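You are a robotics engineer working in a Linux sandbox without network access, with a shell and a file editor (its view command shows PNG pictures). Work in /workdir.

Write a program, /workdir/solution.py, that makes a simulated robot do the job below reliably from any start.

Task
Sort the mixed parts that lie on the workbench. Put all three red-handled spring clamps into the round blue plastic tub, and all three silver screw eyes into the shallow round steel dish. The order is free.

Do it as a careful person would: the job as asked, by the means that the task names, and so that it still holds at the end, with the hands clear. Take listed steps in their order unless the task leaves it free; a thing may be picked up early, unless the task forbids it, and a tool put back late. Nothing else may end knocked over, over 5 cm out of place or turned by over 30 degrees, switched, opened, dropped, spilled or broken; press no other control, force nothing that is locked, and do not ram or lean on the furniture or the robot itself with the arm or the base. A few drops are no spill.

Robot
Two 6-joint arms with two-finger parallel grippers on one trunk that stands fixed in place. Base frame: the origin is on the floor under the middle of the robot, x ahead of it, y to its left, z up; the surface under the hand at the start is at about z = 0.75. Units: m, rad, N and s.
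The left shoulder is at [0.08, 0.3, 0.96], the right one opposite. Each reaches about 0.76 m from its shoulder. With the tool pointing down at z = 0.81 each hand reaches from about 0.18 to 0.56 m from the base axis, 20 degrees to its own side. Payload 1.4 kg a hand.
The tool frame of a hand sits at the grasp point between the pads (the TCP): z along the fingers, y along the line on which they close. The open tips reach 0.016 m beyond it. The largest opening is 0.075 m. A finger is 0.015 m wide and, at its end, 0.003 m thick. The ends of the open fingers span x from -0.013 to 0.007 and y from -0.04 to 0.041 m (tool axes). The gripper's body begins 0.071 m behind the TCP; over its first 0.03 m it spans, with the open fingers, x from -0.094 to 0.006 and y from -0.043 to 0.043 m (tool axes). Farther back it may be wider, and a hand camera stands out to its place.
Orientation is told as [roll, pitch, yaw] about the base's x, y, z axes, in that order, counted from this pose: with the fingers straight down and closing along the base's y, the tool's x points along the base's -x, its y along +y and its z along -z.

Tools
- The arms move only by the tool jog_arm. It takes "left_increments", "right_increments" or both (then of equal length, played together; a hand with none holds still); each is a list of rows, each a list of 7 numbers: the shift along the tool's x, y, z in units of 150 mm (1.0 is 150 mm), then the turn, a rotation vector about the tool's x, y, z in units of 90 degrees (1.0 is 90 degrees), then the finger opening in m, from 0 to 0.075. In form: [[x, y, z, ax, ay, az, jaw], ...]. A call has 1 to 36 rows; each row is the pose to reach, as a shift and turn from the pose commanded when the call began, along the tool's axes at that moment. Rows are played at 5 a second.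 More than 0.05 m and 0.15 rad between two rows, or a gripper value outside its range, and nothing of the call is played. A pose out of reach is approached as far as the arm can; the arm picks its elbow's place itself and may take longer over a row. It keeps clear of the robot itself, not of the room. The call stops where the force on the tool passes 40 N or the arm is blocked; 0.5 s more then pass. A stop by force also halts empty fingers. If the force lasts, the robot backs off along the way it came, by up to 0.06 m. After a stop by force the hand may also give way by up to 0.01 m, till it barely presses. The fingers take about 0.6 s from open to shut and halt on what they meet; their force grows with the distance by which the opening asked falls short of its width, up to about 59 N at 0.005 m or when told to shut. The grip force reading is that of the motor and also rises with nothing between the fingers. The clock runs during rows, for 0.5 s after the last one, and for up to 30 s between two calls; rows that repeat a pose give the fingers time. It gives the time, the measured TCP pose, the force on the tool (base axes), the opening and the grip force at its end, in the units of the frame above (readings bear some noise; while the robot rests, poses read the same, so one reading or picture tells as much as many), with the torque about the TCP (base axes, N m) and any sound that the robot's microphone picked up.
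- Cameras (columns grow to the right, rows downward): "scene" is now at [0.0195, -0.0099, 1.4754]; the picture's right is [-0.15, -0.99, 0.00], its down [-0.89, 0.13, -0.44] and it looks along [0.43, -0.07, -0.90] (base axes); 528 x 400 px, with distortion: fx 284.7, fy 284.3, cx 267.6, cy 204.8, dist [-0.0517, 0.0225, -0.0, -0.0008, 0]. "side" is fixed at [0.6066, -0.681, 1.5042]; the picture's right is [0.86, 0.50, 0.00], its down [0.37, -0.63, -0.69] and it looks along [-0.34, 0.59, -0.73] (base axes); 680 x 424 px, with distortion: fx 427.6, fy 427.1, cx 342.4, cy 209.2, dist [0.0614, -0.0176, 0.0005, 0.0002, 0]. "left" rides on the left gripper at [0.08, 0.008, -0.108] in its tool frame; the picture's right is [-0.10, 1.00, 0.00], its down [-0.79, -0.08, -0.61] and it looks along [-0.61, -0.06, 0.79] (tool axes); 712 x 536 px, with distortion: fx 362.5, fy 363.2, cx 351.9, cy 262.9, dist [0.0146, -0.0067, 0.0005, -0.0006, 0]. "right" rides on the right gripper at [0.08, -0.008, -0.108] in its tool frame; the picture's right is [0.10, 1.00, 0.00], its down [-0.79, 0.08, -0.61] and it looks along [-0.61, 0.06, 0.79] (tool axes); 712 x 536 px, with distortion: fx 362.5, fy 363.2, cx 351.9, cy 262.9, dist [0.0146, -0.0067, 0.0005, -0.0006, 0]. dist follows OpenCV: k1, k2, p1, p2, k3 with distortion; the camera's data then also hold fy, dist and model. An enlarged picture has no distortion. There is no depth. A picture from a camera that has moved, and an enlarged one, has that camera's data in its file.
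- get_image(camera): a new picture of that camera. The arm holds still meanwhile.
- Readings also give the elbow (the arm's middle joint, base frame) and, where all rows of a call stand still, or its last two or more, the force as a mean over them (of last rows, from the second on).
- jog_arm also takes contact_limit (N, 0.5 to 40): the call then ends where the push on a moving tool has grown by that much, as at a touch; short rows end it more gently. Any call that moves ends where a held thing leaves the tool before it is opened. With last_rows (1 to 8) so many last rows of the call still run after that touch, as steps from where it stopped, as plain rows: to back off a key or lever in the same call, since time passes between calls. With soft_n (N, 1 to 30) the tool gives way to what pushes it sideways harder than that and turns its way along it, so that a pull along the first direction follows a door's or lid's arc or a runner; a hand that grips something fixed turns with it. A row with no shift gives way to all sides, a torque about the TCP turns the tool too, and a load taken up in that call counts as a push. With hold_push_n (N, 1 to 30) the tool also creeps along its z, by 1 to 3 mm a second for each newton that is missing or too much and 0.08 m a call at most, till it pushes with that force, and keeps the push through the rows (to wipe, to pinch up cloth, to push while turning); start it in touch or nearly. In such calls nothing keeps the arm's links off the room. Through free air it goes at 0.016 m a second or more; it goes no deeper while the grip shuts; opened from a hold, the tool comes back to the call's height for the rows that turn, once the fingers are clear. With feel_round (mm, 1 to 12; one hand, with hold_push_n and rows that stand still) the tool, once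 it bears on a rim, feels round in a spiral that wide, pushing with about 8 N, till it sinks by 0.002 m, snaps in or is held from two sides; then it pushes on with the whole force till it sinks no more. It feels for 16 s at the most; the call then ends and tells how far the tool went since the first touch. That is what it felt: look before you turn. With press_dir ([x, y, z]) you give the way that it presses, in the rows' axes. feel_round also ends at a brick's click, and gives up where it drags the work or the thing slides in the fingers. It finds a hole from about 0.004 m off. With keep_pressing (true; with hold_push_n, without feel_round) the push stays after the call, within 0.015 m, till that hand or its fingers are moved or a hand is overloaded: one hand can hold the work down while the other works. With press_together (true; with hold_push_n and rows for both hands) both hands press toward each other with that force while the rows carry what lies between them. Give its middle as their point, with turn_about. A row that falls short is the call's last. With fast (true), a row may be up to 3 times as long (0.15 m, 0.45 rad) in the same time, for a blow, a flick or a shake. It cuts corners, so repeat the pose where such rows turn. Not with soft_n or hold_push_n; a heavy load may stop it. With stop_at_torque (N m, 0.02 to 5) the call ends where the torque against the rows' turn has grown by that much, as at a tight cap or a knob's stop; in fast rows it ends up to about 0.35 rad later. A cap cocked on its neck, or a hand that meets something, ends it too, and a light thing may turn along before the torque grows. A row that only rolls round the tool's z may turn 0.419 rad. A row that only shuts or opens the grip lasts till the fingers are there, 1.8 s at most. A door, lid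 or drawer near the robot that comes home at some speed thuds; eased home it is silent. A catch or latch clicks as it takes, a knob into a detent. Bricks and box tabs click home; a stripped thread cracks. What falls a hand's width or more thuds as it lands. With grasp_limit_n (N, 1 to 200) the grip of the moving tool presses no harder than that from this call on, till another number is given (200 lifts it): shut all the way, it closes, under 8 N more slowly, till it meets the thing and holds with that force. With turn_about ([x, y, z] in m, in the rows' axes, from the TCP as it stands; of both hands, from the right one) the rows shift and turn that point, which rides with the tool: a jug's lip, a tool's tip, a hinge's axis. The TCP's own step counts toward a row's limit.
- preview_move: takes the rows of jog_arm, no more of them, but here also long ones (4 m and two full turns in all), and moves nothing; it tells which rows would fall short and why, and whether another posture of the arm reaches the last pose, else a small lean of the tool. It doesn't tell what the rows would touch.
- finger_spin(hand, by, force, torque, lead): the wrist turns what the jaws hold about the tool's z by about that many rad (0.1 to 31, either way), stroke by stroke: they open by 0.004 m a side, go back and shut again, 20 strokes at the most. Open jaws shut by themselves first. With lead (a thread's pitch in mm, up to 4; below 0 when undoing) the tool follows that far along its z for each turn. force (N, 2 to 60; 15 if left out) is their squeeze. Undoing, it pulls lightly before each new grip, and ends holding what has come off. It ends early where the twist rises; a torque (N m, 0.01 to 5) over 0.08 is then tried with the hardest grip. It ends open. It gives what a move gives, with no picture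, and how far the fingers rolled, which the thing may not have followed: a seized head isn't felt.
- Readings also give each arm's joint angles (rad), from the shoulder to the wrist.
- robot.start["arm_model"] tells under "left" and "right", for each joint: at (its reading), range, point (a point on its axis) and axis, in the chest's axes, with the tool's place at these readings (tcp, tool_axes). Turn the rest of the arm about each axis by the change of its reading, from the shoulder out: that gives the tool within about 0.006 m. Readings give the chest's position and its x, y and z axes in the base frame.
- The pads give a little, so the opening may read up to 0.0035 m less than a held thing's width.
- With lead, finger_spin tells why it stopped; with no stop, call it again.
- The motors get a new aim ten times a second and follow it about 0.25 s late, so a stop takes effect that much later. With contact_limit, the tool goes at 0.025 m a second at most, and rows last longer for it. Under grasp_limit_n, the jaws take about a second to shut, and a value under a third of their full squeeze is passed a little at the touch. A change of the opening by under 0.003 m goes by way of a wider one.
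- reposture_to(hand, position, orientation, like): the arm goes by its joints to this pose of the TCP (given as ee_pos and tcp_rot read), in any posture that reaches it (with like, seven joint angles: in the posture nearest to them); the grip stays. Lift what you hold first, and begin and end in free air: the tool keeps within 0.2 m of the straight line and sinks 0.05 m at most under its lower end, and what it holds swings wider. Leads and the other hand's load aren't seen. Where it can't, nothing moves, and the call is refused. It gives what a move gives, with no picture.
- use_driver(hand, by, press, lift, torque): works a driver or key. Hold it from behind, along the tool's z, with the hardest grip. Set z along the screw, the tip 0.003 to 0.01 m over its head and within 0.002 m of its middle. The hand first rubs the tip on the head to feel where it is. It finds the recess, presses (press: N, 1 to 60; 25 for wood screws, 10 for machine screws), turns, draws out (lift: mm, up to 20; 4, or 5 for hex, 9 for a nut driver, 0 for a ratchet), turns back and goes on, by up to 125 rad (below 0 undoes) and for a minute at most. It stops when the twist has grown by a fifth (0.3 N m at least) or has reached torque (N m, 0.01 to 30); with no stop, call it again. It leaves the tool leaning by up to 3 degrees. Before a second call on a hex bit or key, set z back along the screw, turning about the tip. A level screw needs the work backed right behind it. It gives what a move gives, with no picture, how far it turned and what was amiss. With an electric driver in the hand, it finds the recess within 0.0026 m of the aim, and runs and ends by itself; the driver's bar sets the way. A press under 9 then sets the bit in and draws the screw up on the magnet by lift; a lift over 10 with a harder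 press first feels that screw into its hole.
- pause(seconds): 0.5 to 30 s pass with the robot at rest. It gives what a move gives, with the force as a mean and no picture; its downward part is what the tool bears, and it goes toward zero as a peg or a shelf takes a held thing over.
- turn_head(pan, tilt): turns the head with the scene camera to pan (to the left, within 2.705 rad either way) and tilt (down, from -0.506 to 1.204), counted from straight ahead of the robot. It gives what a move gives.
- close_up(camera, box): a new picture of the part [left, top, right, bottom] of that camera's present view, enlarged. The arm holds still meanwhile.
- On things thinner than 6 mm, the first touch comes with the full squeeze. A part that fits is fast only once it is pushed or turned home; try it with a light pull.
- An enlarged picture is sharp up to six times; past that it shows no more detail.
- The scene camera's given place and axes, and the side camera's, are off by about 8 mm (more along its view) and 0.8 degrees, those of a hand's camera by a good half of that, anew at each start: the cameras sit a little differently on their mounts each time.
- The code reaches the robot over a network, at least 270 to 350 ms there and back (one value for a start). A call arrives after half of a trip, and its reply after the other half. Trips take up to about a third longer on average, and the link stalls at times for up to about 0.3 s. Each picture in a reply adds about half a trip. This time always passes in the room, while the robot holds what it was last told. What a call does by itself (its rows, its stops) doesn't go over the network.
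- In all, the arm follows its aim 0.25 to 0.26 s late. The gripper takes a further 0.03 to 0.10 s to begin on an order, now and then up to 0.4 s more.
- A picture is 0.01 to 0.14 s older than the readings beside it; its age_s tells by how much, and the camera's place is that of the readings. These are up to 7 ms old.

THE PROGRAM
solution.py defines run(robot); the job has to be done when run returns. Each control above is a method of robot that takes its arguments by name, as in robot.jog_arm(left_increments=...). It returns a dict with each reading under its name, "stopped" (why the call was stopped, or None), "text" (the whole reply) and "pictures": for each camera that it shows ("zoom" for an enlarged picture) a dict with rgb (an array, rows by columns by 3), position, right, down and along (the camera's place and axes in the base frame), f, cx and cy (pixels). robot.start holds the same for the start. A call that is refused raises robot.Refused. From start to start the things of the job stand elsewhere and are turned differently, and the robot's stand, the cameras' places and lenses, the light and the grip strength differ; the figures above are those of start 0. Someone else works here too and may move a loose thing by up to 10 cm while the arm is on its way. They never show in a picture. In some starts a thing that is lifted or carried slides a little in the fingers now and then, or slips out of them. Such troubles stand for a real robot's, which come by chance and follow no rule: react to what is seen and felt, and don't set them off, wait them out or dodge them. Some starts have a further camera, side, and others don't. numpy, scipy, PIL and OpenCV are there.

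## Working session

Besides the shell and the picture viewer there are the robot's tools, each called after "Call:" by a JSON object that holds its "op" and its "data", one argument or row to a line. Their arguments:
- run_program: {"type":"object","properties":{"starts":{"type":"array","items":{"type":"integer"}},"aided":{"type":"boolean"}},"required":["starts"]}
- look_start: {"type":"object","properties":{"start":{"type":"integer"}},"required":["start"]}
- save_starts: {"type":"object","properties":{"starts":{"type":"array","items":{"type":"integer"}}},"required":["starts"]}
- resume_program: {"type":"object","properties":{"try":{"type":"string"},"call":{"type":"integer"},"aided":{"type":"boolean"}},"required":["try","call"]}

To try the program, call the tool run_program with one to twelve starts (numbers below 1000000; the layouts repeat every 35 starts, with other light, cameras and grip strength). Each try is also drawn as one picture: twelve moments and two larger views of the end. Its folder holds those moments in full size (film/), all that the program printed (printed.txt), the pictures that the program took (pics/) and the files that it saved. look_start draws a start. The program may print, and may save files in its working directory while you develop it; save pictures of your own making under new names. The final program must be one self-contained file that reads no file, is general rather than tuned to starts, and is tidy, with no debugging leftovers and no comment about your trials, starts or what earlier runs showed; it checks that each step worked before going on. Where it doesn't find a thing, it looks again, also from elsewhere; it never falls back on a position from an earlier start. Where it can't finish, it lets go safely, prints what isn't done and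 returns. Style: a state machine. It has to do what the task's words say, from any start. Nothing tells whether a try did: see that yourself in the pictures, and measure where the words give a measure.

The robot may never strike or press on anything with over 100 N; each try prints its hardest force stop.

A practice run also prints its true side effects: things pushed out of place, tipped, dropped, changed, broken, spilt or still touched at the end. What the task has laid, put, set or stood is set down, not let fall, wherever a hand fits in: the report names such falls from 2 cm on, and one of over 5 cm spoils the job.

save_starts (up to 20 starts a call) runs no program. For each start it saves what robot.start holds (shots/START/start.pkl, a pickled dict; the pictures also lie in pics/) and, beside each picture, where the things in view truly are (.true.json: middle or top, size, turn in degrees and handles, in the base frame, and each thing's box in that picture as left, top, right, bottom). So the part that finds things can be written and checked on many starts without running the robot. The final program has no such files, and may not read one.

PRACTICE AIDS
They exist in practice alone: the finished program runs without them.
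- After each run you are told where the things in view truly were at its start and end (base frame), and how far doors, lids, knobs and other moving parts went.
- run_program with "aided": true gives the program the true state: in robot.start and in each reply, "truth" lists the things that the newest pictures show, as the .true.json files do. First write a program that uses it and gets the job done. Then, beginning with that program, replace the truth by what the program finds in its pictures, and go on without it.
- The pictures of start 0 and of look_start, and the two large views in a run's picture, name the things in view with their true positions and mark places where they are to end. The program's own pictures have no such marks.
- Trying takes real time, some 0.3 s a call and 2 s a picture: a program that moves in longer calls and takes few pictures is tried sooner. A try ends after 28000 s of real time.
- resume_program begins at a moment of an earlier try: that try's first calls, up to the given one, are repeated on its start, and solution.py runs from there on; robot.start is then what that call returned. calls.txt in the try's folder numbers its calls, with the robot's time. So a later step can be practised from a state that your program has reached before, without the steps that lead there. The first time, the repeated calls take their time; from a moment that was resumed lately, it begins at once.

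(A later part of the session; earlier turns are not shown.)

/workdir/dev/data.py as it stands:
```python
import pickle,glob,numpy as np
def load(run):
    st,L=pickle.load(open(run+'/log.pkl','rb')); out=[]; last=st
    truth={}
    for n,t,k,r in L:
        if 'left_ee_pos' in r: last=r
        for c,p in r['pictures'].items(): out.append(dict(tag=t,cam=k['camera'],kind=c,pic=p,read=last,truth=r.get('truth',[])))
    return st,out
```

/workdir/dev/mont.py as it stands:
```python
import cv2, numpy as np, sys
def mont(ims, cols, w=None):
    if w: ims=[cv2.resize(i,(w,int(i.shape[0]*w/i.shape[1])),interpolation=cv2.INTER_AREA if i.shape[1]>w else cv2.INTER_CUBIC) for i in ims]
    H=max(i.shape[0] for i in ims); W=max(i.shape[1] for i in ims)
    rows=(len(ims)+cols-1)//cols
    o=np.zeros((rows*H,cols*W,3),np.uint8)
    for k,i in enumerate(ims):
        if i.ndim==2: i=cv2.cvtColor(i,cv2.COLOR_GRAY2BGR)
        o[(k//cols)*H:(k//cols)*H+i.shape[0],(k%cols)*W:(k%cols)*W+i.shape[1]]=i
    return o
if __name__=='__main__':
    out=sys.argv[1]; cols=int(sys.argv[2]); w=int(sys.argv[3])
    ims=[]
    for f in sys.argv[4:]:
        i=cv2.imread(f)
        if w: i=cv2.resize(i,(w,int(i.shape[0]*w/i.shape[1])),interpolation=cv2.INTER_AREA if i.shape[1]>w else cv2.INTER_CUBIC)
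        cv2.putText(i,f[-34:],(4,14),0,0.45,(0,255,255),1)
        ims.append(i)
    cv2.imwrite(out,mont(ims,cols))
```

```bash
cd /workdir; cat src/50_scene.py src/60_plan.py
```

```text
# ----------------------------------------------------------------------------------------------
# What is known of the bench, and where the hand has room
# ----------------------------------------------------------------------------------------------

MAP_STEP = 0.003
POST_SIDE_Y = -0.3      # fixtures to the right of this may be tall; trays and foam are low


def signed_distances(mask):
    if not mask.any():
        return np.ones(mask.shape)
    return (ndimage.distance_transform_edt(~mask) - ndimage.distance_transform_edt(mask)) * MAP_STEP


def gap_to_block(side, above):
    """Distance to a block from a point that lies this far beside it and above it."""
    return np.where((side > 0) & (above > 0), np.hypot(side, above), np.maximum(side, above))


class Scene:
    """The vessels, the loose parts and the fixtures, mapped from the head camera's top view."""

    def __init__(self, view, vessels):
        self.vessels = dict(vessels)
        self.corner = np.array([span[0] for span in WORK_AREA])
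        self.find_vessels(view, WORK_AREA)
        self.map_fixtures(view)
        self.parts = self.find_loose_parts(view, WORK_AREA)

    def find_vessels(self, view, area, vessels=(TUB, DISH)):
        for vessel in vessels:
            centre = find_vessel(view, vessel, area)
            if centre is not None:
                self.vessels[vessel] = view.followed(centre, vessel.edge_z)

    def vessel_moved(self, view, area):
        """Whether the view shows a vessel in the area well away from its place on the map."""
        seen = ((find_vessel(view, vessel, area), xy) for vessel, xy in self.vessels.items())
        return any(centre is not None and distance(centre[:2], xy) > 0.03 for centre, xy in seen)

    def map_fixtures(self, view):
        cells = grid(WORK_AREA, MAP_STEP)
        unmarked = view.hidden.copy()
        for vessel, xy in self.vessels.items():
            view.hide(vessel.outline(xy), 8)
        warmth = view.sample(view.warmth, at_height(cells, BENCH_Z))
        yellowness = view.sample(cv2.blur(view.yellowness, (5, 5)), at_height(cells, FOAM_Z))
        view.hidden = unmarked

        wood = ndimage.binary_opening(warmth > 0.35, disc(3))
        front_rows = ndimage.grey_opening(np.where(wood.any(0), wood.argmax(0), len(wood)), 71)
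        depth = (np.arange(len(wood))[:, None] - front_rows) * MAP_STEP     # from the front edge
        grey = ndimage.binary_opening((warmth < 0.27) & (depth >= 0), disc(3))
        post_side = cells[..., 1] < POST_SIDE_Y
        at_the_back = (cells[..., 0] > WORK_AREA[0][1] - 0.05) | (post_side & (depth > 0.2))
        fixtures = ndimage.binary_propagation(grey & at_the_back, mask=grey)
        # The post mirrors the wood, so all that lies a little behind its foot is taken for tall.
        tall = np.cumsum(fixtures & post_side, axis=0).astype(bool).cumsum(0) * MAP_STEP > 0.035

        yellow = yellowness > np.nanmedian(yellowness[wood & (depth < 0.2)]) + 0.14
        foam = np.uint8(ndimage.binary_opening(yellow & wood & (depth > 0.2), disc(5)))
        if foam.any():
            cv2.fillConvexPoly(foam, cv2.convexHull(cv2.findNonZero(foam)), 1)

        self.to_foam = signed_distances(foam > 0)
        self.to_fixtures = signed_distances(fixtures)
        self.to_tall = signed_distances(tall)
        self.to_edge = signed_distances(depth < 0)

    def lookup(self, layer, xy):
        cell = np.round((xy - self.corner) / MAP_STEP).astype(int)
        return layer[np.clip(cell[..., 0], 0, layer.shape[0] - 1),
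                     np.clip(cell[..., 1], 0, layer.shape[1] - 1)]

    def find_loose_parts(self, view, area):
        """All parts in the area that aren't in their own vessel, each on what it lies on."""
        def at_level(part, z):
            return replace(part, xy=view.followed(at_height(part.xy, part.z), z), z=z)

        parts = []
        for kind in KINDS:
            if kind.vessel in self.vessels:
                view.hide(kind.vessel.outline(self.vessels[kind.vessel]), 3)
            for part in find_parts(view, kind, area):
                in_dish, on_foam = at_level(part, DISH.floor_z), at_level(part, FOAM_Z)
                if DISH in self.vessels and distance(in_dish.xy, self.vessels[DISH]) < 0.06:
                    parts.append(in_dish)
                elif self.lookup(self.to_foam, on_foam.xy) < -0.005:
                    parts.append(on_foam)
                elif min(self.lookup(self.to_fixtures, part.xy),
                         self.lookup(self.to_edge, part.xy)) > -0.003:
                    parts.append(part)
        return parts

    def shift(self, offset):
        """Moves the whole map, to bring it in line with what a hand's camera sees."""
        self.corner = self.corner + offset
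        self.vessels = {vessel: xy + offset for vessel, xy in self.vessels.items()}
        self.parts = [replace(part, xy=part.xy + offset) for part in self.parts]

    def vessel_at(self, xy):
        return next((vessel for vessel, centre in self.vessels.items()
                     if distance(xy, centre) < vessel.floor_radius + 0.004), None)

    def room(self, poses, cloud, floor_z=BENCH_Z, inside=None):
        """For each pose, the least gap between the cloud's points and anything but parts."""
        points = carried(cloud, poses)
        xy, z = points[..., :2], points[..., 2]
        from_tips = np.linalg.norm(cloud, axis=1)
        gaps = [np.where(from_tips > 0.07, z - floor_z, 1),
                gap_to_block(xy[..., 0] - 0.155, z - 0.865),    # the robot's own body
                self.lookup(self.to_tall, xy) - 0.01]
        if floor_z < FOAM_Z:
            gaps.append(gap_to_block(self.lookup(np.minimum(self.to_foam, self.to_fixtures), xy),
                                     z - FOAM_Z))
        for vessel, centre in self.vessels.items():
            radius = distance(xy, centre)
            side = radius - vessel.radius
            if vessel is inside:
                wall = np.interp(z, (vessel.floor_z, vessel.rim_z),
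                                 (vessel.floor_radius, vessel.mouth_radius))
                side = np.where(side > 0.025, side, wall - radius)
            gaps.append(gap_to_block(side, z - vessel.rim_z))
        # The hand's true direction is a few degrees off, which counts more away from the tips.
        return (np.min(gaps, axis=0) - 0.04 * from_tips).min(-1)

    def wrist_room(self, arm, poses):
        """The gap between tall fixtures and the wrist's motor, which juts out from the arm."""
        wrist = carried(np.array([[-0.044, 0, -0.18]]), poses)[..., 0, :2]
        motor = wrist + 0.08 * heading(arm.kinematics.bearing(wrist))
        return self.lookup(self.to_tall, motor) - 0.05

    def room_by_parts(self, poses, cloud):
        """For each pose, the least gap between the cloud's low points and any loose part."""
        if not self.parts:
            return np.ones(len(poses))
        tree = cKDTree(np.vstack([part.points for part in self.parts]))
        gaps, _ = tree.query(carried(cloud[cloud[:, 2] > -0.04], poses), distance_upper_bound=0.03)
        return np.minimum(gaps.min(-1), 0.03) - 0.003


# ----------------------------------------------------------------------------------------------
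# Choosing how to take a part and how to set it down
# ----------------------------------------------------------------------------------------------

HOVER = 0.03
SIGHT_LINE = polyline([(0, 0, -0.004), (0.08, 0, -0.124 - HOVER)], 0.01)
TILTS = (-0.3, -0.1, 0.1, 0.22, 0.34, 0.46, 0.58, 0.7)


def shortage(gap, wanted):
    return (np.maximum(wanted - gap, 0) / wanted) ** 2


def cheapest(arm, costs, *pose_sets):
    """The index of the cheapest option whose poses the arm reaches with a little to spare."""
    order = np.argsort(costs)[:np.isfinite(costs).sum()]
    for first in range(0, len(order), 150):
        batch = order[first:first + 150]
        for poses in pose_sets:
            stretched = poses[batch]
            stretched[:, :2] += 0.018 * heading(arm.kinematics.bearing(stretched[:, :2]))
            batch = batch[arm.kinematics.reaches(stretched)] if len(batch) else batch
        if len(batch):
            return batch[0]
    return None


@dataclass(frozen=True, eq=False)
class Grasp:
    arm: Arm
    part: Part
    stance: np.ndarray      # twist against the part's axis, tilt and lean; or rows of these
    opening: float
    cost: float = 0.0

    @property
    def pose(self):
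        """The hand's pose with the lower fingertip on the surface."""
        twist, tilt, lean = self.stance.T
        bearing = self.arm.kinematics.bearing(self.part.grip)
        yaw = bearing + wrap(self.part.yaw + twist - bearing)
        z = self.part.z + self.opening / 2 * np.abs(np.sin(lean))
        return np.stack(np.broadcast_arrays(*self.part.grip, z, yaw, tilt, lean), axis=-1)

    @property
    def look(self):
        return drawn_back(self.pose, self.part.z + TRAVEL_Z - BENCH_Z)

    @property
    def load(self):
        """The part's points in tool axes once the fingers have centred and squared it."""
        square = replace(self, stance=np.array([np.pi * round(self.stance[0] / np.pi),
                                                self.stance[1], 0])).pose
        return (self.part.points[::3] - square[:3]) @ tool_axes(square)

    def moved_to(self, part):
        """The same grasp on the part as it is seen now, whichever end is taken for its front."""
        half_turns = np.round(wrap(part.yaw - self.part.yaw) / np.pi)
        return replace(self, part=part, stance=self.stance - (np.pi * half_turns, 0, 0))


def plan_grasp(scene, arm, part, whim=0.0, near=None):
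    """The best way for the arm to take the part, or None.

    A whim above zero makes another way likely; near favours ways close to that pose."""
    twists = np.add.outer((0, np.pi), (0, 0.25, -0.25, 0.5, -0.5)).ravel()
    stances = box(twists, TILTS, (0, 0.15, -0.15, 0.3, -0.3))
    twist, tilt, lean = stances.T
    inside = scene.vessel_at(part.xy)
    plain = (5 * np.sin(twist) ** 2 + 1.2 * np.abs(tilt - 0.12) + 8 * lean ** 2
             + whim * np.random.default_rng(round(100 * whim)).random(len(stances)))
    options, costs = [], []
    for opening in part.kind.openings:
        options.append(Grasp(arm, part, stances, opening))
        poses, cloud = options[-1].pose, hand_cloud(opening)
        room = np.minimum(scene.room(poses, cloud, part.z, inside), scene.wrist_room(arm, poses))
        cost = (plain + 70 * opening * np.abs(lean) + 3 * shortage(room, 0.018)
                + 1.5 * shortage(scene.room_by_parts(poses, cloud), 0.012)
                + 0.8 * (scene.room(poses, SIGHT_LINE, part.z, inside) < 0)
                + 0.15 * np.abs(poses[:, 3] - arm.kinematics.bearing(part.xy)))
        if near is not None:
            cost += 0.6 * np.abs(poses[:, 3:] - near[3:]).sum(1)
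        costs.append(np.where(room > -0.004, cost, np.inf))
    costs = np.concatenate(costs)
    best = cheapest(arm, costs, np.vstack([option.pose for option in options]),
                    np.vstack([option.look for option in options]))
    if best is None:
        return None
    option, stance = divmod(best, len(stances))
    return Grasp(arm, part, stances[stance], part.kind.openings[option], costs[best])


@dataclass(frozen=True, eq=False)
class Release:
    vessel: Vessel          # None for the bench
    pose: np.ndarray
    cost: float

    @property
    def floor_z(self):
        return self.vessel.floor_z if self.vessel else BENCH_Z

    @property
    def look(self):
        return with_z(self.pose, TRAVEL_Z)


def plan_release(scene, grasp, vessel, spots, spot_costs, heights):
    """The best pose for setting the held part down at one of the spots, or None."""
    arm = grasp.arm
    floor_z = vessel.floor_z if vessel else BENCH_Z
    options = np.array(list(itertools.product(range(len(spots)), heights, (0, 0.6, -0.6), TILTS[2:])))
    spot, (height, turn, tilt) = options[:, 0].astype(int), options[:, 1:].T
    poses = np.column_stack([spots[spot], floor_z + height,
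                             arm.kinematics.bearing(spots[spot]) + turn, tilt, 0 * tilt])
    cloud = np.vstack([hand_cloud(grasp.part.kind.snug_opening), grasp.load])
    room = np.minimum(scene.room(poses, cloud, floor_z, vessel), scene.wrist_room(arm, poses))
    costs = (spot_costs[spot] + 120 * height + np.abs(turn) + 0.5 * np.abs(tilt - grasp.stance[1])
             + shortage(room, 0.005) + 0.5 * shortage(room, 0.015)
             + 3 * shortage(scene.room_by_parts(poses, cloud), 0.02))
    costs[room < 0] = np.inf
    best = cheapest(arm, costs, poses, with_z(poses, TRAVEL_Z))
    return None if best is None else Release(vessel, poses[best], costs[best])


def plan_into_vessel(scene, grasp, count):
    """How to set the part down in its vessel, which holds count others."""
    vessel = grasp.part.kind.vessel
    centre = scene.vessels[vessel]
    bearing = grasp.arm.kinematics.bearing(centre)
    if vessel is TUB:
        # The gripper's body is wider than the tub, so the tips stop short of the floor.
        offsets = grid(((-0.012, 0.028), (0, 1e-3)), 0.002).reshape(-1, 2)
        lowest = np.interp(count, (0, 1, 2), (0.0185, 0.0215, 0.029))
        lane, heights = 0, lowest + np.array([0, 0.003, 0.006, 0.011])
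    else:
        offsets = grid(((-0.018, 0.019), (-0.018, 0.019)), 0.006).reshape(-1, 2)
        lane, heights = (0.018, -0.018, 0)[count % PARTS_OF_A_KIND], (0, 0.015)
    return plan_release(scene, grasp, vessel, centre + turned(offsets, bearing),
                        15 * np.abs(offsets[:, 1] - lane), heights)


def plan_onto_bench(scene, grasp):
    """A free place on the bench, as far as possible within reach of both arms."""
    spots = grid(((0.3, 0.52), (-0.42, 0.43)), 0.035).reshape(-1, 2)
    spots = spots[scene.lookup(scene.to_edge, spots) > 0.05]
    crowding = shortage(scene.room(np.pad(at_height(spots, BENCH_Z), ((0, 0), (0, 3))),
                                   np.zeros((1, 3))), 0.07)
    return plan_release(scene, grasp, None, spots,
                        8 * distance(spots, np.array([0.36, 0])) + 4 * crowding, (0,))


def plan_lookout(scene, arm, xy):
    """A pose from which the arm's camera has a free view of the bench at xy, or None."""
    turn, tilt = box(np.linspace(-1.6, 1.6, 9), (-0.2, 0, 0.2, 0.4, 0.6), [0]).T[:2]
    aimed = np.column_stack([np.tile([*xy, BENCH_Z], (len(turn), 1)),
                             arm.kinematics.bearing(xy) + turn, tilt, 0 * tilt])
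    poses = drawn_back(aimed, TRAVEL_Z + 0.03)
    sight = polyline([(0, 0, -0.004), (0.08, 0, -0.28)], 0.01)
    room = np.minimum(scene.room(poses, hand_cloud(FULLY_OPEN)), scene.wrist_room(arm, poses))
    costs = 0.2 * np.abs(turn) + np.abs(tilt) + shortage(scene.room(aimed, sight), 0.02)
    best = cheapest(arm, np.where(room > 0.025, costs, np.inf), poses)
    return None if best is None else poses[best]
```

```bash
cd /workdir; cat src/70_states.py; cat dev/hook.py; cat dev/build.sh
```

```text
# ----------------------------------------------------------------------------------------------
# The state machine
# ----------------------------------------------------------------------------------------------

class State(enum.Enum):
    SURVEY = enum.auto()        # map the bench with the head camera
    CHOOSE = enum.auto()        # pick the next part, the arm and the grasp
    SEARCH = enum.auto()        # look for what is missing with a hand camera
    APPROACH = enum.auto()      # go over the part and find it again
    DESCEND = enum.auto()       # come down until the fingertips stand astride it
    GRIP = enum.auto()          # shut the fingers and lift
    CARRY = enum.auto()         # go over the vessel and find it again
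    RELOCATE = enum.auto()      # stand back and find the vessel with the head camera
    SET_ASIDE = enum.auto()     # go over a free place on the bench instead
    ENTER = enum.auto()         # come down to the vessel's mouth, watching that it stays put
    LOWER = enum.auto()         # set the part down
    LET_GO = enum.auto()        # open the fingers and draw back
    RECOVER = enum.auto()       # get clear after a move that was stopped or refused
    FINISH = enum.auto()        # clear the hands and report
    DONE = enum.auto()


class Sorter:
    MOST_SURVEYS = 30
    MOST_SETBACKS = 5           # with a part that stays in one place
    MOST_REPEATS = 4            # of steps within one try

    def __init__(self, robot):
        self.robot = robot
        self.arms = [Arm(robot, "right"), Arm(robot, "left")]
        self.arm = self.arms[0]     # the one at work
        robot.turn_head(pan=0, tilt=1.05)
        self.head = Camera(robot.get_image(camera="scene")["pictures"]["scene"])
        self.scene = self.grasp = self.release = None
        self.sorted = dict.fromkeys(KINDS, 0)
        self.setbacks = []          # the parts as they lay when a try on them failed
        self.lookouts = None        # places still to be searched
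        self.surveys = self.repeats = 0

    def run(self):
        state = State.SURVEY
        while state is not State.DONE:
            try:
                state = getattr(self, state.name.lower())()
            except (Stopped, self.robot.Refused) as trouble:
                print(f"Trouble in {state.name}: {trouble}")
                self.repeats += 1
                state = State.RECOVER if self.repeats <= 4 * self.MOST_REPEATS else State.DONE
        self.report()

    # -- helpers -------------------------------------------------------------------------------

    def setback(self, reason):
        """Ends a try whose hand is empty."""
        print(f"{self.grasp.part.kind.name}: {reason}")
        self.setbacks.append(self.grasp.part)
        self.grasp = self.lookouts = None
        return State.SURVEY

    def setbacks_with(self, part):
        return sum(other.kind is part.kind and distance(other.xy, part.xy) < 0.035
                   for other in self.setbacks)

    def may_repeat(self):
        self.repeats += 1
        return self.repeats <= self.MOST_REPEATS

    def candidates(self):
        """The sure parts, and doubtful ones for as many as are still missing."""
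        found = []
        for kind in KINDS:
            parts = [part for part in self.scene.parts if part.kind is kind
                     and self.setbacks_with(part) < (self.MOST_SETBACKS
                                                     if part.score > kind.scores[1] else 2)]
            parts.sort(key=lambda part: -part.score)
            found += [part for rank, part in enumerate(parts) if part.score > kind.scores[1]
                      or rank < PARTS_OF_A_KIND - self.sorted[kind]]
        return found

    def top_view(self):
        """The bench from above, joined from three enlarged pictures of the head camera."""
        tiles = []
        for y in (-0.42, -0.06, 0.3):
            near, far = self.head.pixels([(x, y, BENCH_Z) for x in WORK_AREA[0]])
            half = self.head.size / self.head.size[1] * (near[1] - far[1]) / 2
            frame = np.clip([(near + far) / 2 - half, (near + far) / 2 + half], 0, self.head.size)
            reply = self.robot.close_up(camera="scene", box=frame.astype(int).ravel().tolist())
            tiles.append(reply["pictures"]["zoom"])
        return View(joined_picture(tiles))

    def bring_out(self, arm):
        if arm is not self.arm:
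            self.arm.park()
        self.arm = arm
        arm.unpark()

    def travel(self, goal):
        """Crosses the bench above everything low, with a detour if the post is in the way."""
        arm = self.arm
        poses = np.vstack([arm.aim, path([arm.aim, goal], 0.02)])
        room = np.minimum(self.scene.room(poses, hand_cloud(arm.opening)),
                          self.scene.wrist_room(arm, poses))
        if room.min() < min(0.015, room[0] - 0.002, room[-1] - 0.002):
            arm.move(arm.standby, goal)
        else:
            arm.move(goal)

    def find_again(self, view, part, reach):
        """The parts of its kind around where the part was, the likeliest to be it first."""
        tub = self.scene.vessels.get(TUB)
        if tub is not None:
            view.hide(TUB.outline(tub))
        parts = find_parts(view, part.kind, around(part.xy, reach + 0.055), part.z)
        return sorted((seen for seen in parts if distance(seen.xy, part.xy) < reach),
                      key=lambda seen: distance(seen.xy, part.xy) - 0.08 * seen.score
                      + 0.03 * abs(wrap(seen.yaw - part.yaw)))

    def look_past_load(self):
        view = self.arm.look()
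        view.hide(carried(self.grasp.load, self.arm.pose), 12)
        return view

    def report(self):
        for kind, count in self.sorted.items():
            missing = PARTS_OF_A_KIND - count
            if missing > 0:
                print(f"Not done: {missing} of the {kind.name}s didn't get into the {kind.vessel.name}")
            else:
                print(f"Done: the {kind.name}s are in the {kind.vessel.name}")

    # -- states --------------------------------------------------------------------------------

    def survey(self):
        self.surveys += 1
        if self.surveys > self.MOST_SURVEYS:
            return State.FINISH
        for arm in self.arms:
            arm.park()
        self.scene = Scene(self.top_view(), self.scene.vessels if self.scene else {})
        self.repeats = 0
        return State.CHOOSE

    def choose(self):
        plans = []
        parts = [part for part in self.candidates() if part.kind.vessel in self.scene.vessels]
        for part in sorted(parts, key=lambda part: (self.setbacks_with(part), part.xy[0])):
            setbacks = self.setbacks_with(part)
            for arm in self.arms:
                if distance(part.xy, arm.kinematics.base) > 0.68:
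                    continue
                grasp = plan_grasp(self.scene, arm, part, whim=0.6 * setbacks)
                if grasp:
                    release = plan_into_vessel(self.scene, grasp, self.sorted[part.kind])
                    plans.append((grasp.cost + setbacks + (release.cost if release else 8), grasp))
            if any(cost < 3.5 for cost, _ in plans):
                break
        if not plans:
            done = min(self.sorted.values()) >= PARTS_OF_A_KIND
            return State.FINISH if done else State.SEARCH
        self.grasp = min(plans, key=lambda plan: plan[0])[1]
        return State.APPROACH

    def search(self):
        scene = self.scene
        if self.lookouts is None:
            behind = [xy + (vessel.radius + 0.025) * heading(np.arctan2(xy[1], xy[0]))
                      for vessel, xy in scene.vessels.items()]
            self.lookouts = behind + [np.array([0.45, y]) for y in (-0.42, -0.18, 0.1, 0.38)]
        if not self.lookouts:
            return State.FINISH
        xy = self.lookouts.pop(0)
        for arm in sorted(self.arms, key=lambda arm: distance(xy, arm.kinematics.base)):
            pose = plan_lookout(scene, arm, xy)
            if pose is not None:
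                self.bring_out(arm)
                arm.opening = FULLY_OPEN
                self.travel(pose)
                view, area = arm.look(), around(xy, 0.2)
                scene.find_vessels(view, area, {TUB, DISH} - set(scene.vessels))
                seen = [part for part in scene.find_loose_parts(view, area)
                        if part.score > part.kind.scores[1]]
                scene.parts = seen + [part for part in scene.parts if not any(
                    distance(part.xy, other.xy) < 0.035 for other in seen)]
                break
        return State.CHOOSE

    def approach(self):
        scene, arm, part = self.scene, self.grasp.arm, self.grasp.part
        self.bring_out(arm)
        if not arm.can_follow(self.grasp.look, self.grasp.pose):
            return self.setback("the arm can't take the planned pose")
        arm.opening = FULLY_OPEN
        self.travel(self.grasp.look)
        view = arm.look()
        unmarked = view.hidden.copy()
        seen = self.find_again(view, part, 0.075)
        if not seen or seen[0].score < part.kind.scores[1] - 0.1:
            return self.setback("it isn't where it was seen")
        offset = seen[0].xy - part.xy
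        if np.linalg.norm(offset) < 0.045 and abs(np.sin(seen[0].yaw - part.yaw)) < 0.4:
            scene.shift(offset)
        elif not self.setbacks_with(part):
            return self.setback("it has been moved")
        view.hidden = unmarked
        if scene.vessel_moved(view, around(part.xy, 0.16)) and not self.setbacks_with(part):
            return self.setback("a vessel close by has been moved")
        scene.parts = seen + [other for other in scene.parts if other.kind is not part.kind
                              or distance(other.xy, seen[0].xy) > 0.05]
        grasp = plan_grasp(scene, arm, seen[0], 0.6 * self.setbacks_with(part), near=arm.aim)
        if grasp is None:
            return self.setback("there is no room to take it")
        self.grasp = grasp
        change = np.abs(grasp.look - arm.aim)
        if (change[:3].max() > 0.05 or change[3:].max() > 0.35) and self.may_repeat():
            return State.APPROACH
        return State.DESCEND

    def descend(self):
        arm = self.arm
        arm.opening = self.grasp.opening
        arm.move(self.grasp.look)
        arm.move(raised(self.grasp.pose, HOVER), step=0.01)
        for attempt in range(4):
            seen = self.find_again(arm.look(), self.grasp.part, 0.03)
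            if seen:
                self.grasp = self.grasp.moved_to(seen[0])
            pose = self.grasp.pose
            miss = with_z(pose - arm.pose, 0)
            ahead, aside = np.abs(turned(miss[:2], -pose[3]))
            if abs(miss[3]) > 0.4:
                return self.setback("it doesn't lie as it was seen to")
            if attempt and ahead < 0.003 + 0.0005 * attempt and aside < 0.005 + 0.001 * attempt:
                return State.GRIP
            if attempt:
                arm.move(raised(arm.aim, HOVER), step=0.015)
            arm.move(arm.aim + miss, step=0.004)
            error = arm.touch_down(pose[2])
            if abs(error) > 0.02:
                return self.setback("the fingertips didn't find the surface")
            arm.correct_height(error)
        return self.setback("the fingers didn't come to stand astride it")

    def grip(self):
        arm, grasp, kind = self.arm, self.grasp, self.grasp.part.kind
        if grasp.stance[2]:
            # On a leaning hand the lower fingertip rises as the fingers close.
            arm.set_fingers(kind.snug_opening)
            arm.touch_down(arm.pose[2])
        arm.set_fingers(0)
        if not kind.held_widths[0] < arm.width < kind.held_widths[1]:
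            arm.set_fingers(grasp.opening)
            return self.setback("the fingers didn't get a good hold")
        top = grasp.look
        if self.scene.lookup(self.scene.to_edge, top[:2]) < 0.05:
            top[:2] = arm.aim[:2]
        arm.move(raised(arm.aim, HOVER), top, step=0.02)
        self.repeats = 0
        return State.CARRY if arm.holds else self.setback("it slipped out while being lifted")

    def carry(self):
        scene, arm, kind = self.scene, self.arm, self.grasp.part.kind
        release = plan_into_vessel(scene, self.grasp, self.sorted[kind])
        if release is None:
            return State.SET_ASIDE
        self.travel(release.look)
        if not arm.holds:
            return self.setback("it slipped out while being carried")
        expected = scene.vessels[kind.vessel]
        centre = find_vessel(self.look_past_load(), kind.vessel, around(expected, 0.12))
        if centre is None or distance(centre[:2], expected) > 0.07:
            print(f"The {kind.vessel.name} isn't where it was seen")
            return State.RELOCATE if self.may_repeat() else State.SET_ASIDE
        scene.vessels[kind.vessel] = centre[:2]
        if distance(centre[:2], expected) > 0.035:
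            return State.CARRY if self.may_repeat() else State.SET_ASIDE
        arm.correct_height(centre[2] - kind.vessel.edge_z)
        self.release = plan_into_vessel(scene, self.grasp, self.sorted[kind])
        return State.ENTER if self.release else State.SET_ASIDE

    def relocate(self):
        self.travel(self.arm.standby)
        self.scene.find_vessels(self.top_view(), WORK_AREA)
        return State.CARRY

    def set_aside(self):
        self.release = plan_onto_bench(self.scene, self.grasp) or Release(None, self.grasp.pose, 0)
        self.setbacks.append(self.grasp.part)
        self.travel(self.release.look)
        self.arm.move(raised(self.release.pose, 0.05), step=0.01)
        return State.LOWER

    def enter(self):
        arm, pose, vessel = self.arm, self.release.pose, self.release.vessel
        expected = self.scene.vessels[vessel]
        gate = np.r_[expected, vessel.rim_z - 0.006, pose[3:]] if vessel is TUB else raised(pose, 0.045)
        sightings = []
        for stop in (with_z(gate, TRAVEL_Z), gate):
            arm.move(stop, step=0.008)
            centre = fit_rim(self.look_past_load(), vessel, expected)
            if centre is not None and distance(centre[:2], expected) < 0.01:
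                sightings.append((arm.pose[2], centre))
                expected = centre[:2]
            elif not (sightings and self.repeats):
                print(f"The {vessel.name} isn't where it was a moment ago")
                arm.rise()
                return State.CARRY if self.may_repeat() else State.SET_ASIDE
        (upper_z, upper), (lower_z, lower) = sightings[0], sightings[-1]
        # The hand's true direction is a little off, so the rim seems to drift as it comes down.
        drift = (lower - upper)[:2] * (lower_z - pose[2]) / max(upper_z - lower_z, 0.04)
        shift = lower[:2] + drift - self.scene.vessels[vessel]
        self.release = replace(self.release, pose=pose + np.r_[shift, 0, 0, 0, 0])
        arm.correct_height(lower[2] - vessel.edge_z)
        return State.LOWER

    def lower(self):
        arm, pose = self.arm, self.release.pose
        if self.release.vessel is TUB:
            arm.sink_to(raised(pose, 0.014))
            arm.sink_to(pose)
        else:
            arm.sink_to(raised(pose, 0.02))
            arm.touch_down(self.release.floor_z)
        if not arm.holds:
            return self.setback("it slipped out while being lowered")
        if arm.pose[2] > self.release.floor_z + 0.047:
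            raise Stopped("something is in the way")
        return State.LET_GO

    def let_go(self):
        arm, kind, vessel = self.arm, self.grasp.part.kind, self.release.vessel
        arm.set_fingers(max(kind.snug_opening, arm.width + 0.009))
        arm.rise()
        arm.set_fingers(0)
        if arm.holds:
            raise Stopped("the part stayed between the fingers")
        if vessel:
            arm.set_fingers(FULLY_OPEN)
            centre = find_vessel(arm.look(), vessel, around(self.release.pose[:2], 0.05))
            if centre is None:
                return self.setback(f"the {vessel.name} isn't seen where it was let go")
            self.sorted[kind] += 1
            print(f"{kind.name} {self.sorted[kind]} is in the {vessel.name}")
        self.grasp = self.lookouts = None
        return State.SURVEY

    def recover(self):
        arm = self.arm
        if arm.holds and self.repeats > 2 * self.MOST_REPEATS:
            arm.touch_down(BENCH_Z)
            arm.set_fingers(self.grasp.opening)
        arm.rise()
        if arm.holds:
            return State.CARRY if self.repeats <= self.MOST_REPEATS else State.SET_ASIDE
        return self.setback("the try was broken off") if self.grasp else State.SURVEY

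    def finish(self):
        for arm in self.arms:
            arm.park()
        return State.DONE


def run(robot):
    Sorter(robot).run()


# ==== development harness ====
import pickle as _pickle, traceback as _tb, time as _time, builtins as _bi
_LOG=[]; _TR=[]; _S={'clock':0,'state':'','pic':-1,'n':0}
def _f(a,k=1000): return '['+' '.join(f'{x*k:.0f}' for x in np.ravel(a))+']'
def _p(p): return _f(p[:3])+'/'+' '.join(f'{x:.2f}' for x in p[3:])
def _t(*a): _TR.append(' '.join(map(str,a)))
class _Abort(BaseException): pass
_MAXTROUBLE=5
def print(*a):
    _t('  >>',*a); s=' '.join(map(str,a))
    if ' is in the ' in s: return
    _bi.print(f"{_S['clock']:.0f}s",s[:110])
    if not s.startswith(('Done','Not done')):
        _S['tr']=_S.get('tr',0)+1
        if _S['tr']>_MAXTROUBLE: raise _Abort
def _pack(r):
    r={k:v for k,v in r.items() if k!='text' or len(v)<0}
    if r.get('pictures'):
        r['pictures']={c:{**p,'rgb':cv2.imencode('.jpg',p['rgb'][...,::-1],[cv2.IMWRITE_JPEG_QUALITY,96,cv2.IMWRITE_JPEG_SAMPLING_FACTOR,cv2.IMWRITE_JPEG_SAMPLING_FACTOR_444])[1]} for c,p in r['pictures'].items()}
    return r
_STD={'stopped','text','clock','chest position','chest axes','head pan, tilt','truth','pictures','taken'}
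class _Proxy:
    def __init__(s,r): s._r=r; s.start=r.start; s.Refused=r.Refused
    def __getattr__(s,name):
        def call(**k):
            _S['n']+=1
            if _S['clock']>900: raise _Abort
            try: r=getattr(s._r,name)(**k)
            except s.Refused as e: _t('  REFUSED',name,e,k); raise
            _S['clock']=r.get('clock',_S['clock'])
            _LOG.append(('call',_S['n'],_S['state'],name,k,_pack(r)))
            if r.get('pictures'): _S['pic']=len(_LOG)-1
            extra={a:b for a,b in r.items() if a not in _STD and not a.startswith(('left_','right_','stopped')) and 'f, cx' not in a and 'joints allow' not in a}
            h=k.get('hand') or ('left' if 'left_increments' in k else 'right')
            if name in('jog_arm','reposture_to','pause'):
                ax=Rotation.from_euler("xyz",r[h+'_tcp_rot']).as_matrix()@TOOL_DOWN
                o={a:b for a,b in k.items() if not a.endswith(('increments','dir')) and name=='jog_arm'}
                _t(f"  {_S['n']} {_S['clock']:.1f} {name[:3]} {h[0]} n{len(k.get(h+'_increments',[]))}",_p(pose_of(np.array(r[h+'_ee_pos']),ax)),'F',_f(r[h+'_ft_force'],1),f"w{r[h+'_gripper_width']*1000:.1f}",o or '',str(r['stopped'] or '')[:70],extra or '')
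            elif name!='close_up' or k['camera']!='scene': _t(f"  {_S['n']} {name}",k.get('camera',''),f"log#{len(_LOG)-1}",str(extra or '')[:200])
            return r
        return call
def _wrap(name,show,keep=None):
    f=globals()[name]
    def g(*a,**k):
        t=_time.time(); r=f(*a,**k); _t('    ',name,show(r,*a),f'{_time.time()-t:.1f}s')
        if keep: _LOG.append((name,_S['pic'],a[0].origin.copy(),a[0].axes.copy(),keep(r,*a)))
        return r
    globals()[name]=g
def _sp(p): return f"{p.kind.name[-5:]}{'U' if p.shape is not p.kind.shapes[0] else ''}{_f(p.xy)}y{p.yaw:.2f} s{p.score:.2f}"
_wrap('find_parts',lambda r,*a:' '.join(map(_sp,r)),lambda r,*a:[(p.points,p.score) for p in r])
_wrap('find_vessel',lambda r,v,V,*a:(V.name,None if r is None else _f(r)),lambda r,v,V,*a:(V.name,V.radius,r))
_wrap('plan_grasp',lambda r,s,a,p,*_:(a.hand[0],_sp(p),r and (_p(r.pose),r.stance.round(2).tolist(),r.opening,float(round(r.cost,2)))))
_wrap('plan_release',lambda r,*a:r and (_p(r.pose),float(round(r.cost,2))))
_fr=fit_rim
def fit_rim(v,V,xy):
    r=_fr(v,V,xy)
    if _S['state']=='enter': _t('     fit_rim',_f(xy),None if r is None else _f(r))
    return r
def _wrapstate(name):
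    f=getattr(Sorter,name)
    def g(self):
        _S['state']=name; a=self.arm
        _t(f"== {name} t={_S['clock']:.0f}",f"{a.hand} pose {_p(a.pose)} aim {_p(a.aim)} herr {a.height_error*1000:.1f}" if a else '')
        return f(self)
    setattr(Sorter,name,g)
for _s in State:
    if hasattr(Sorter,_s.name.lower()): _wrapstate(_s.name.lower())
_run=run
def run(robot):
    _LOG.append(('start',_pack(robot.start))); t=_time.time()
    try: _run(_Proxy(robot))
    except _Abort: _bi.print('aborted by the harness')
    except Exception: _t(_tb.format_exc()); _bi.print(_tb.format_exc()[-900:])
    finally:
        _bi.print(f"clock {_S['clock']:.0f} real {_time.time()-t:.0f} calls {_S['n']}")
        open('trace.txt','w').write('\n'.join(_TR)+'\n'); _pickle.dump(_LOG,open('log.pkl','wb'))
#!/bin/sh
# dev/build.sh [final]
cd /workdir
if [ "$1" = final ]; then cat src/*.py > solution.py; else cat src/*.py dev/hook.py > solution.py; fi
python -c "import solution"
```

```bash
cd /workdir; ls runs | tail -30; du -sh runs; df -h . | tail -1
```

```text
002_start0
003_start6
004_start0
005_start1
005_start10
005_start13
005_start14
005_start16
005_start17
005_start2
005_start5
006_start4
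007_start1
007_start10
008_start1
008_start10
008_start5
009_start1
009_start10
010_start1
010_start10
010_start13
010_start5
011_start10
011_start13
012_start0
012_start1
012_start14
012_start6
897M	runs
/dev/vda        252G  2.5G   79G   3% /
```

```bash
cd /workdir; cat dev/ed.py; grep -h "hold_push" runs/012_start{0,1,6}/trace.txt runs/010_start*/trace.txt | awk '{print $8}' | cut -d']' -f1 | sort -n | uniq -c | tr '\n' ' '; echo; grep -h -A3 "== let_go" runs/012_start1/trace.txt | head -12; grep -h "== grip" runs/012_start{0,1,6}/trace.txt | awk '{print $4,$NF}' | tr '\n' ' '; echo; grep -h "== descend" runs/012_start{0,1,6}/trace.txt | awk '{print $4,$NF}' | tr '\n' ' '
```

```text
def sub(path,*pairs):
    s=open(path).read()
    for a,b in zip(pairs[::2],pairs[1::2]):
        assert s.count(a)==1,(path,s.count(a),a)
        s=s.replace(a,b)
    open(path,'w').write(s)
      3 746       2 747       6 749      13 750       9 751      13 752      13 753       6 754       5 755       3 757       2 759       2 760       1 764       1 765       1 768       2 770       1 772       1 773       1 777       2 778       2 780       1 781       1 783       5 784       1 788       1 789 
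== let_go t=53 left pose [574 81 781]/-0.40 0.47 -0.00 aim [571 79 771]/-0.41 0.45 -0.01 herr 2.2
  30 54.9 jog l n2 [574 81 773]/-0.41 0.46 -0.00 F [-4 1 3] w13.4   
  31 57.1 jog l n7 [571 83 861]/-0.41 0.44 -0.00 F [5 -2 -2] w13.4   
  32 58.7 jog l n2 [571 82 863]/-0.41 0.44 -0.00 F [4 -1 -1] w0.3   
--
== let_go t=110 left pose [556 48 784]/-0.47 0.46 0.00 aim [553 49 774]/-0.47 0.45 0.00 herr 0.0
  60 112.2 jog l n2 [555 48 772]/-0.47 0.46 0.00 F [0 0 2] w13.7   
  61 114.5 jog l n7 [553 49 858]/-0.47 0.44 0.00 F [8 -3 -2] w13.7   
  62 116.0 jog l n2 [553 49 858]/-0.47 0.44 0.00 F [4 -2 -2] w0.0   
--
== let_go t=163 right pose [566 -151 772]/0.30 0.34 -0.00 aim [565 -152 768]/0.30 0.33 0.00 herr 2.5
  90 164.7 jog r n2 [567 -151 773]/0.30 0.34 -0.00 F [-4 -1 2] w27.1   
right 1.7 left -0.1 left 2.5 right -1.2 left -0.8 right -3.2 left 1.9 left -0.0 right 1.6 left 4.0 right -0.9 right 1.4 right 3.6 right 0.6 right 0.5 left -0.0 left -0.9 right 6.8 
right 0.0 left 0.0 left -1.7 right -6.6 left -1.8 right -6.1 right -4.2 left 0.0 left 2.2 right 0.0 left 0.0 left 2.5 right 2.5 right 2.9 right 9.5 right 0.0 right 5.1 right 3.1 left 0.0 left 1.8 right 3.2 
```

```bash
cd /workdir; cat dev/t6.py; cat dev/tops.py; ls dev/tops; cat dev/replay.py
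```

```text
exec(open('dev/replay.py').read())
ims=[]
for f in sorted(glob.glob('dev/tops/*.pkl')):
    pic,T=pickle.load(open(f,'rb')); v=View(pic); im=pic['rgb'].copy(); S=Scene(v,{})
    cells=grid(WORK_AREA,MAP_STEP)
    for layer,col,z in((S.to_fixtures,(0,255,255),BENCH_Z),(S.to_tall,(255,0,0),BENCH_Z),(S.to_foam,(0,255,0),FOAM_Z),(S.to_edge,(255,0,255),BENCH_Z)):
        dots(im,v,at_height(cells[(layer<0)&(layer>-.0035)],z),col,2)
    print(f,[(p.kind.name[-3:],round(p.score,2)) for p in S.parts])
    ims.append(label(np.ascontiguousarray(im[::-1,::-1]),f[9:]))
cv2.imwrite('dev/m1.png',mont(ims,3,630)[...,::-1])
"""cache of top views (first and last survey) of all runs -> dev/tops/NAME.pkl"""
exec(open('dev/replay.py').read())
import os; os.makedirs('dev/tops',exist_ok=True)
from data import load
def save(name,pic,T):
    pic=dict(pic); pic['rgb']=np.clip(pic['rgb'],0,255).round().astype(np.uint8)
    pickle.dump((pic,[(t[0].name,t[1],t[2]) for t in T]),open(f'dev/tops/{name}.pkl','wb'))
for run in sorted(glob.glob('runs/0*_start*')):
    k=int(run[5:8]); s=run.split('start')[1]
    if k<10 or os.path.exists(f'dev/tops/{s}.pkl') or not os.path.exists(run+'/log.pkl'): continue
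    for n,pic,T in surveys(run): save(s,pic,T); break
for run in sorted(glob.glob('runs/005_start*')):
    s=run.split('start')[1]
    if os.path.exists(f'dev/tops/{s}.pkl'): continue
    st,out=load(run); z=[o for o in out if o['cam']=='scene' and o['kind']=='zoom'][:3]
    save(s,joined_picture([o['pic'] for o in z]),truths(sum((o['truth'] for o in z),[])))
0.pkl
1.pkl
10.pkl
13.pkl
14.pkl
16.pkl
17.pkl
2.pkl
5.pkl
6.pkl
import sys,time,glob,pickle; sys.path.insert(0,'dev')
exec(compile(''.join(open(f).read() for f in sorted(glob.glob('src/*.py'))),'solution.py','exec'))
from mont import *
np.set_printoptions(linewidth=200,suppress=True)
def unpack(r):
    r=dict(r); r['pictures']={c:{**p,'rgb':cv2.imdecode(p['rgb'],1)[...,::-1].copy()} for c,p in r.get('pictures',{}).items()}; return r
def truths(T):
    o=[]
    for t in T:
        if t['name']=='screw eye': o.append((EYE,np.array(t['centre']),np.radians(t['yaw'])))
        if t['name']=='spring clamp':
            y=np.radians(t['yaw']); o.append((CLAMP,np.array(t['centre'])+np.r_[turned(np.array([.0045,-.0078]),y),0],y))
        if t['name']=='nut tub': o.append((TUB,np.array(t['centre']),0))
        if t['name']=='steel parts dish': o.append((DISH,np.array(t['centre']),0))
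    return o
def hand_views(run,want=lambda n,state:True):
    """yields (call number, state, arm, view, picture, truth)"""
    L=pickle.load(open(run+'/log.pkl','rb'))
    class R:
        start=unpack(L[0][1])
        def get_image(camera): return R.reply
        def close_up(camera,box): return R.reply
    arms={h:Arm(R,h) for h in('left','right')}; T=[]
    for e in L[1:]:
        if e[0]!='call': continue
        _,n,state,name,k,r=e
        if 'truth' in r:
            new=truths(r['truth']); T=new+[t for t in T if t[0] in(TUB,DISH) and not any(u[0] is t[0] for u in new)]
        if 'left_ee_pos' in r:
            for a in arms.values(): a.read(r)
        if name=='get_image' and k['camera'] in arms and (want(n,state) or n<40):
            a=arms[k['camera']]; R.reply=unpack(r); v=a.look()
            if want(n,state): yield n,state,a,v,R.reply['pictures'][k['camera']],T
def surveys(run):
    L=pickle.load(open(run+'/log.pkl','rb')); tiles=[]
    for e in L[1:]:
        if e[0]=='call' and e[3]=='close_up' and e[4]['camera']=='scene':
            tiles.append(unpack(e[5])['pictures']['zoom'])
            if len(tiles)==3: yield e[1],joined_picture(tiles),truths(e[5].get('truth',[])); tiles=[]
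def dots(im,v,pts,col=(0,255,0),r=1):
    for u in v.pixels(pts): cv2.circle(im,tuple(u.round().astype(int)),r,col,-1)
def label(im,s): cv2.putText(im,s,(4,22),0,.7,(0,255,255),2); return im
```

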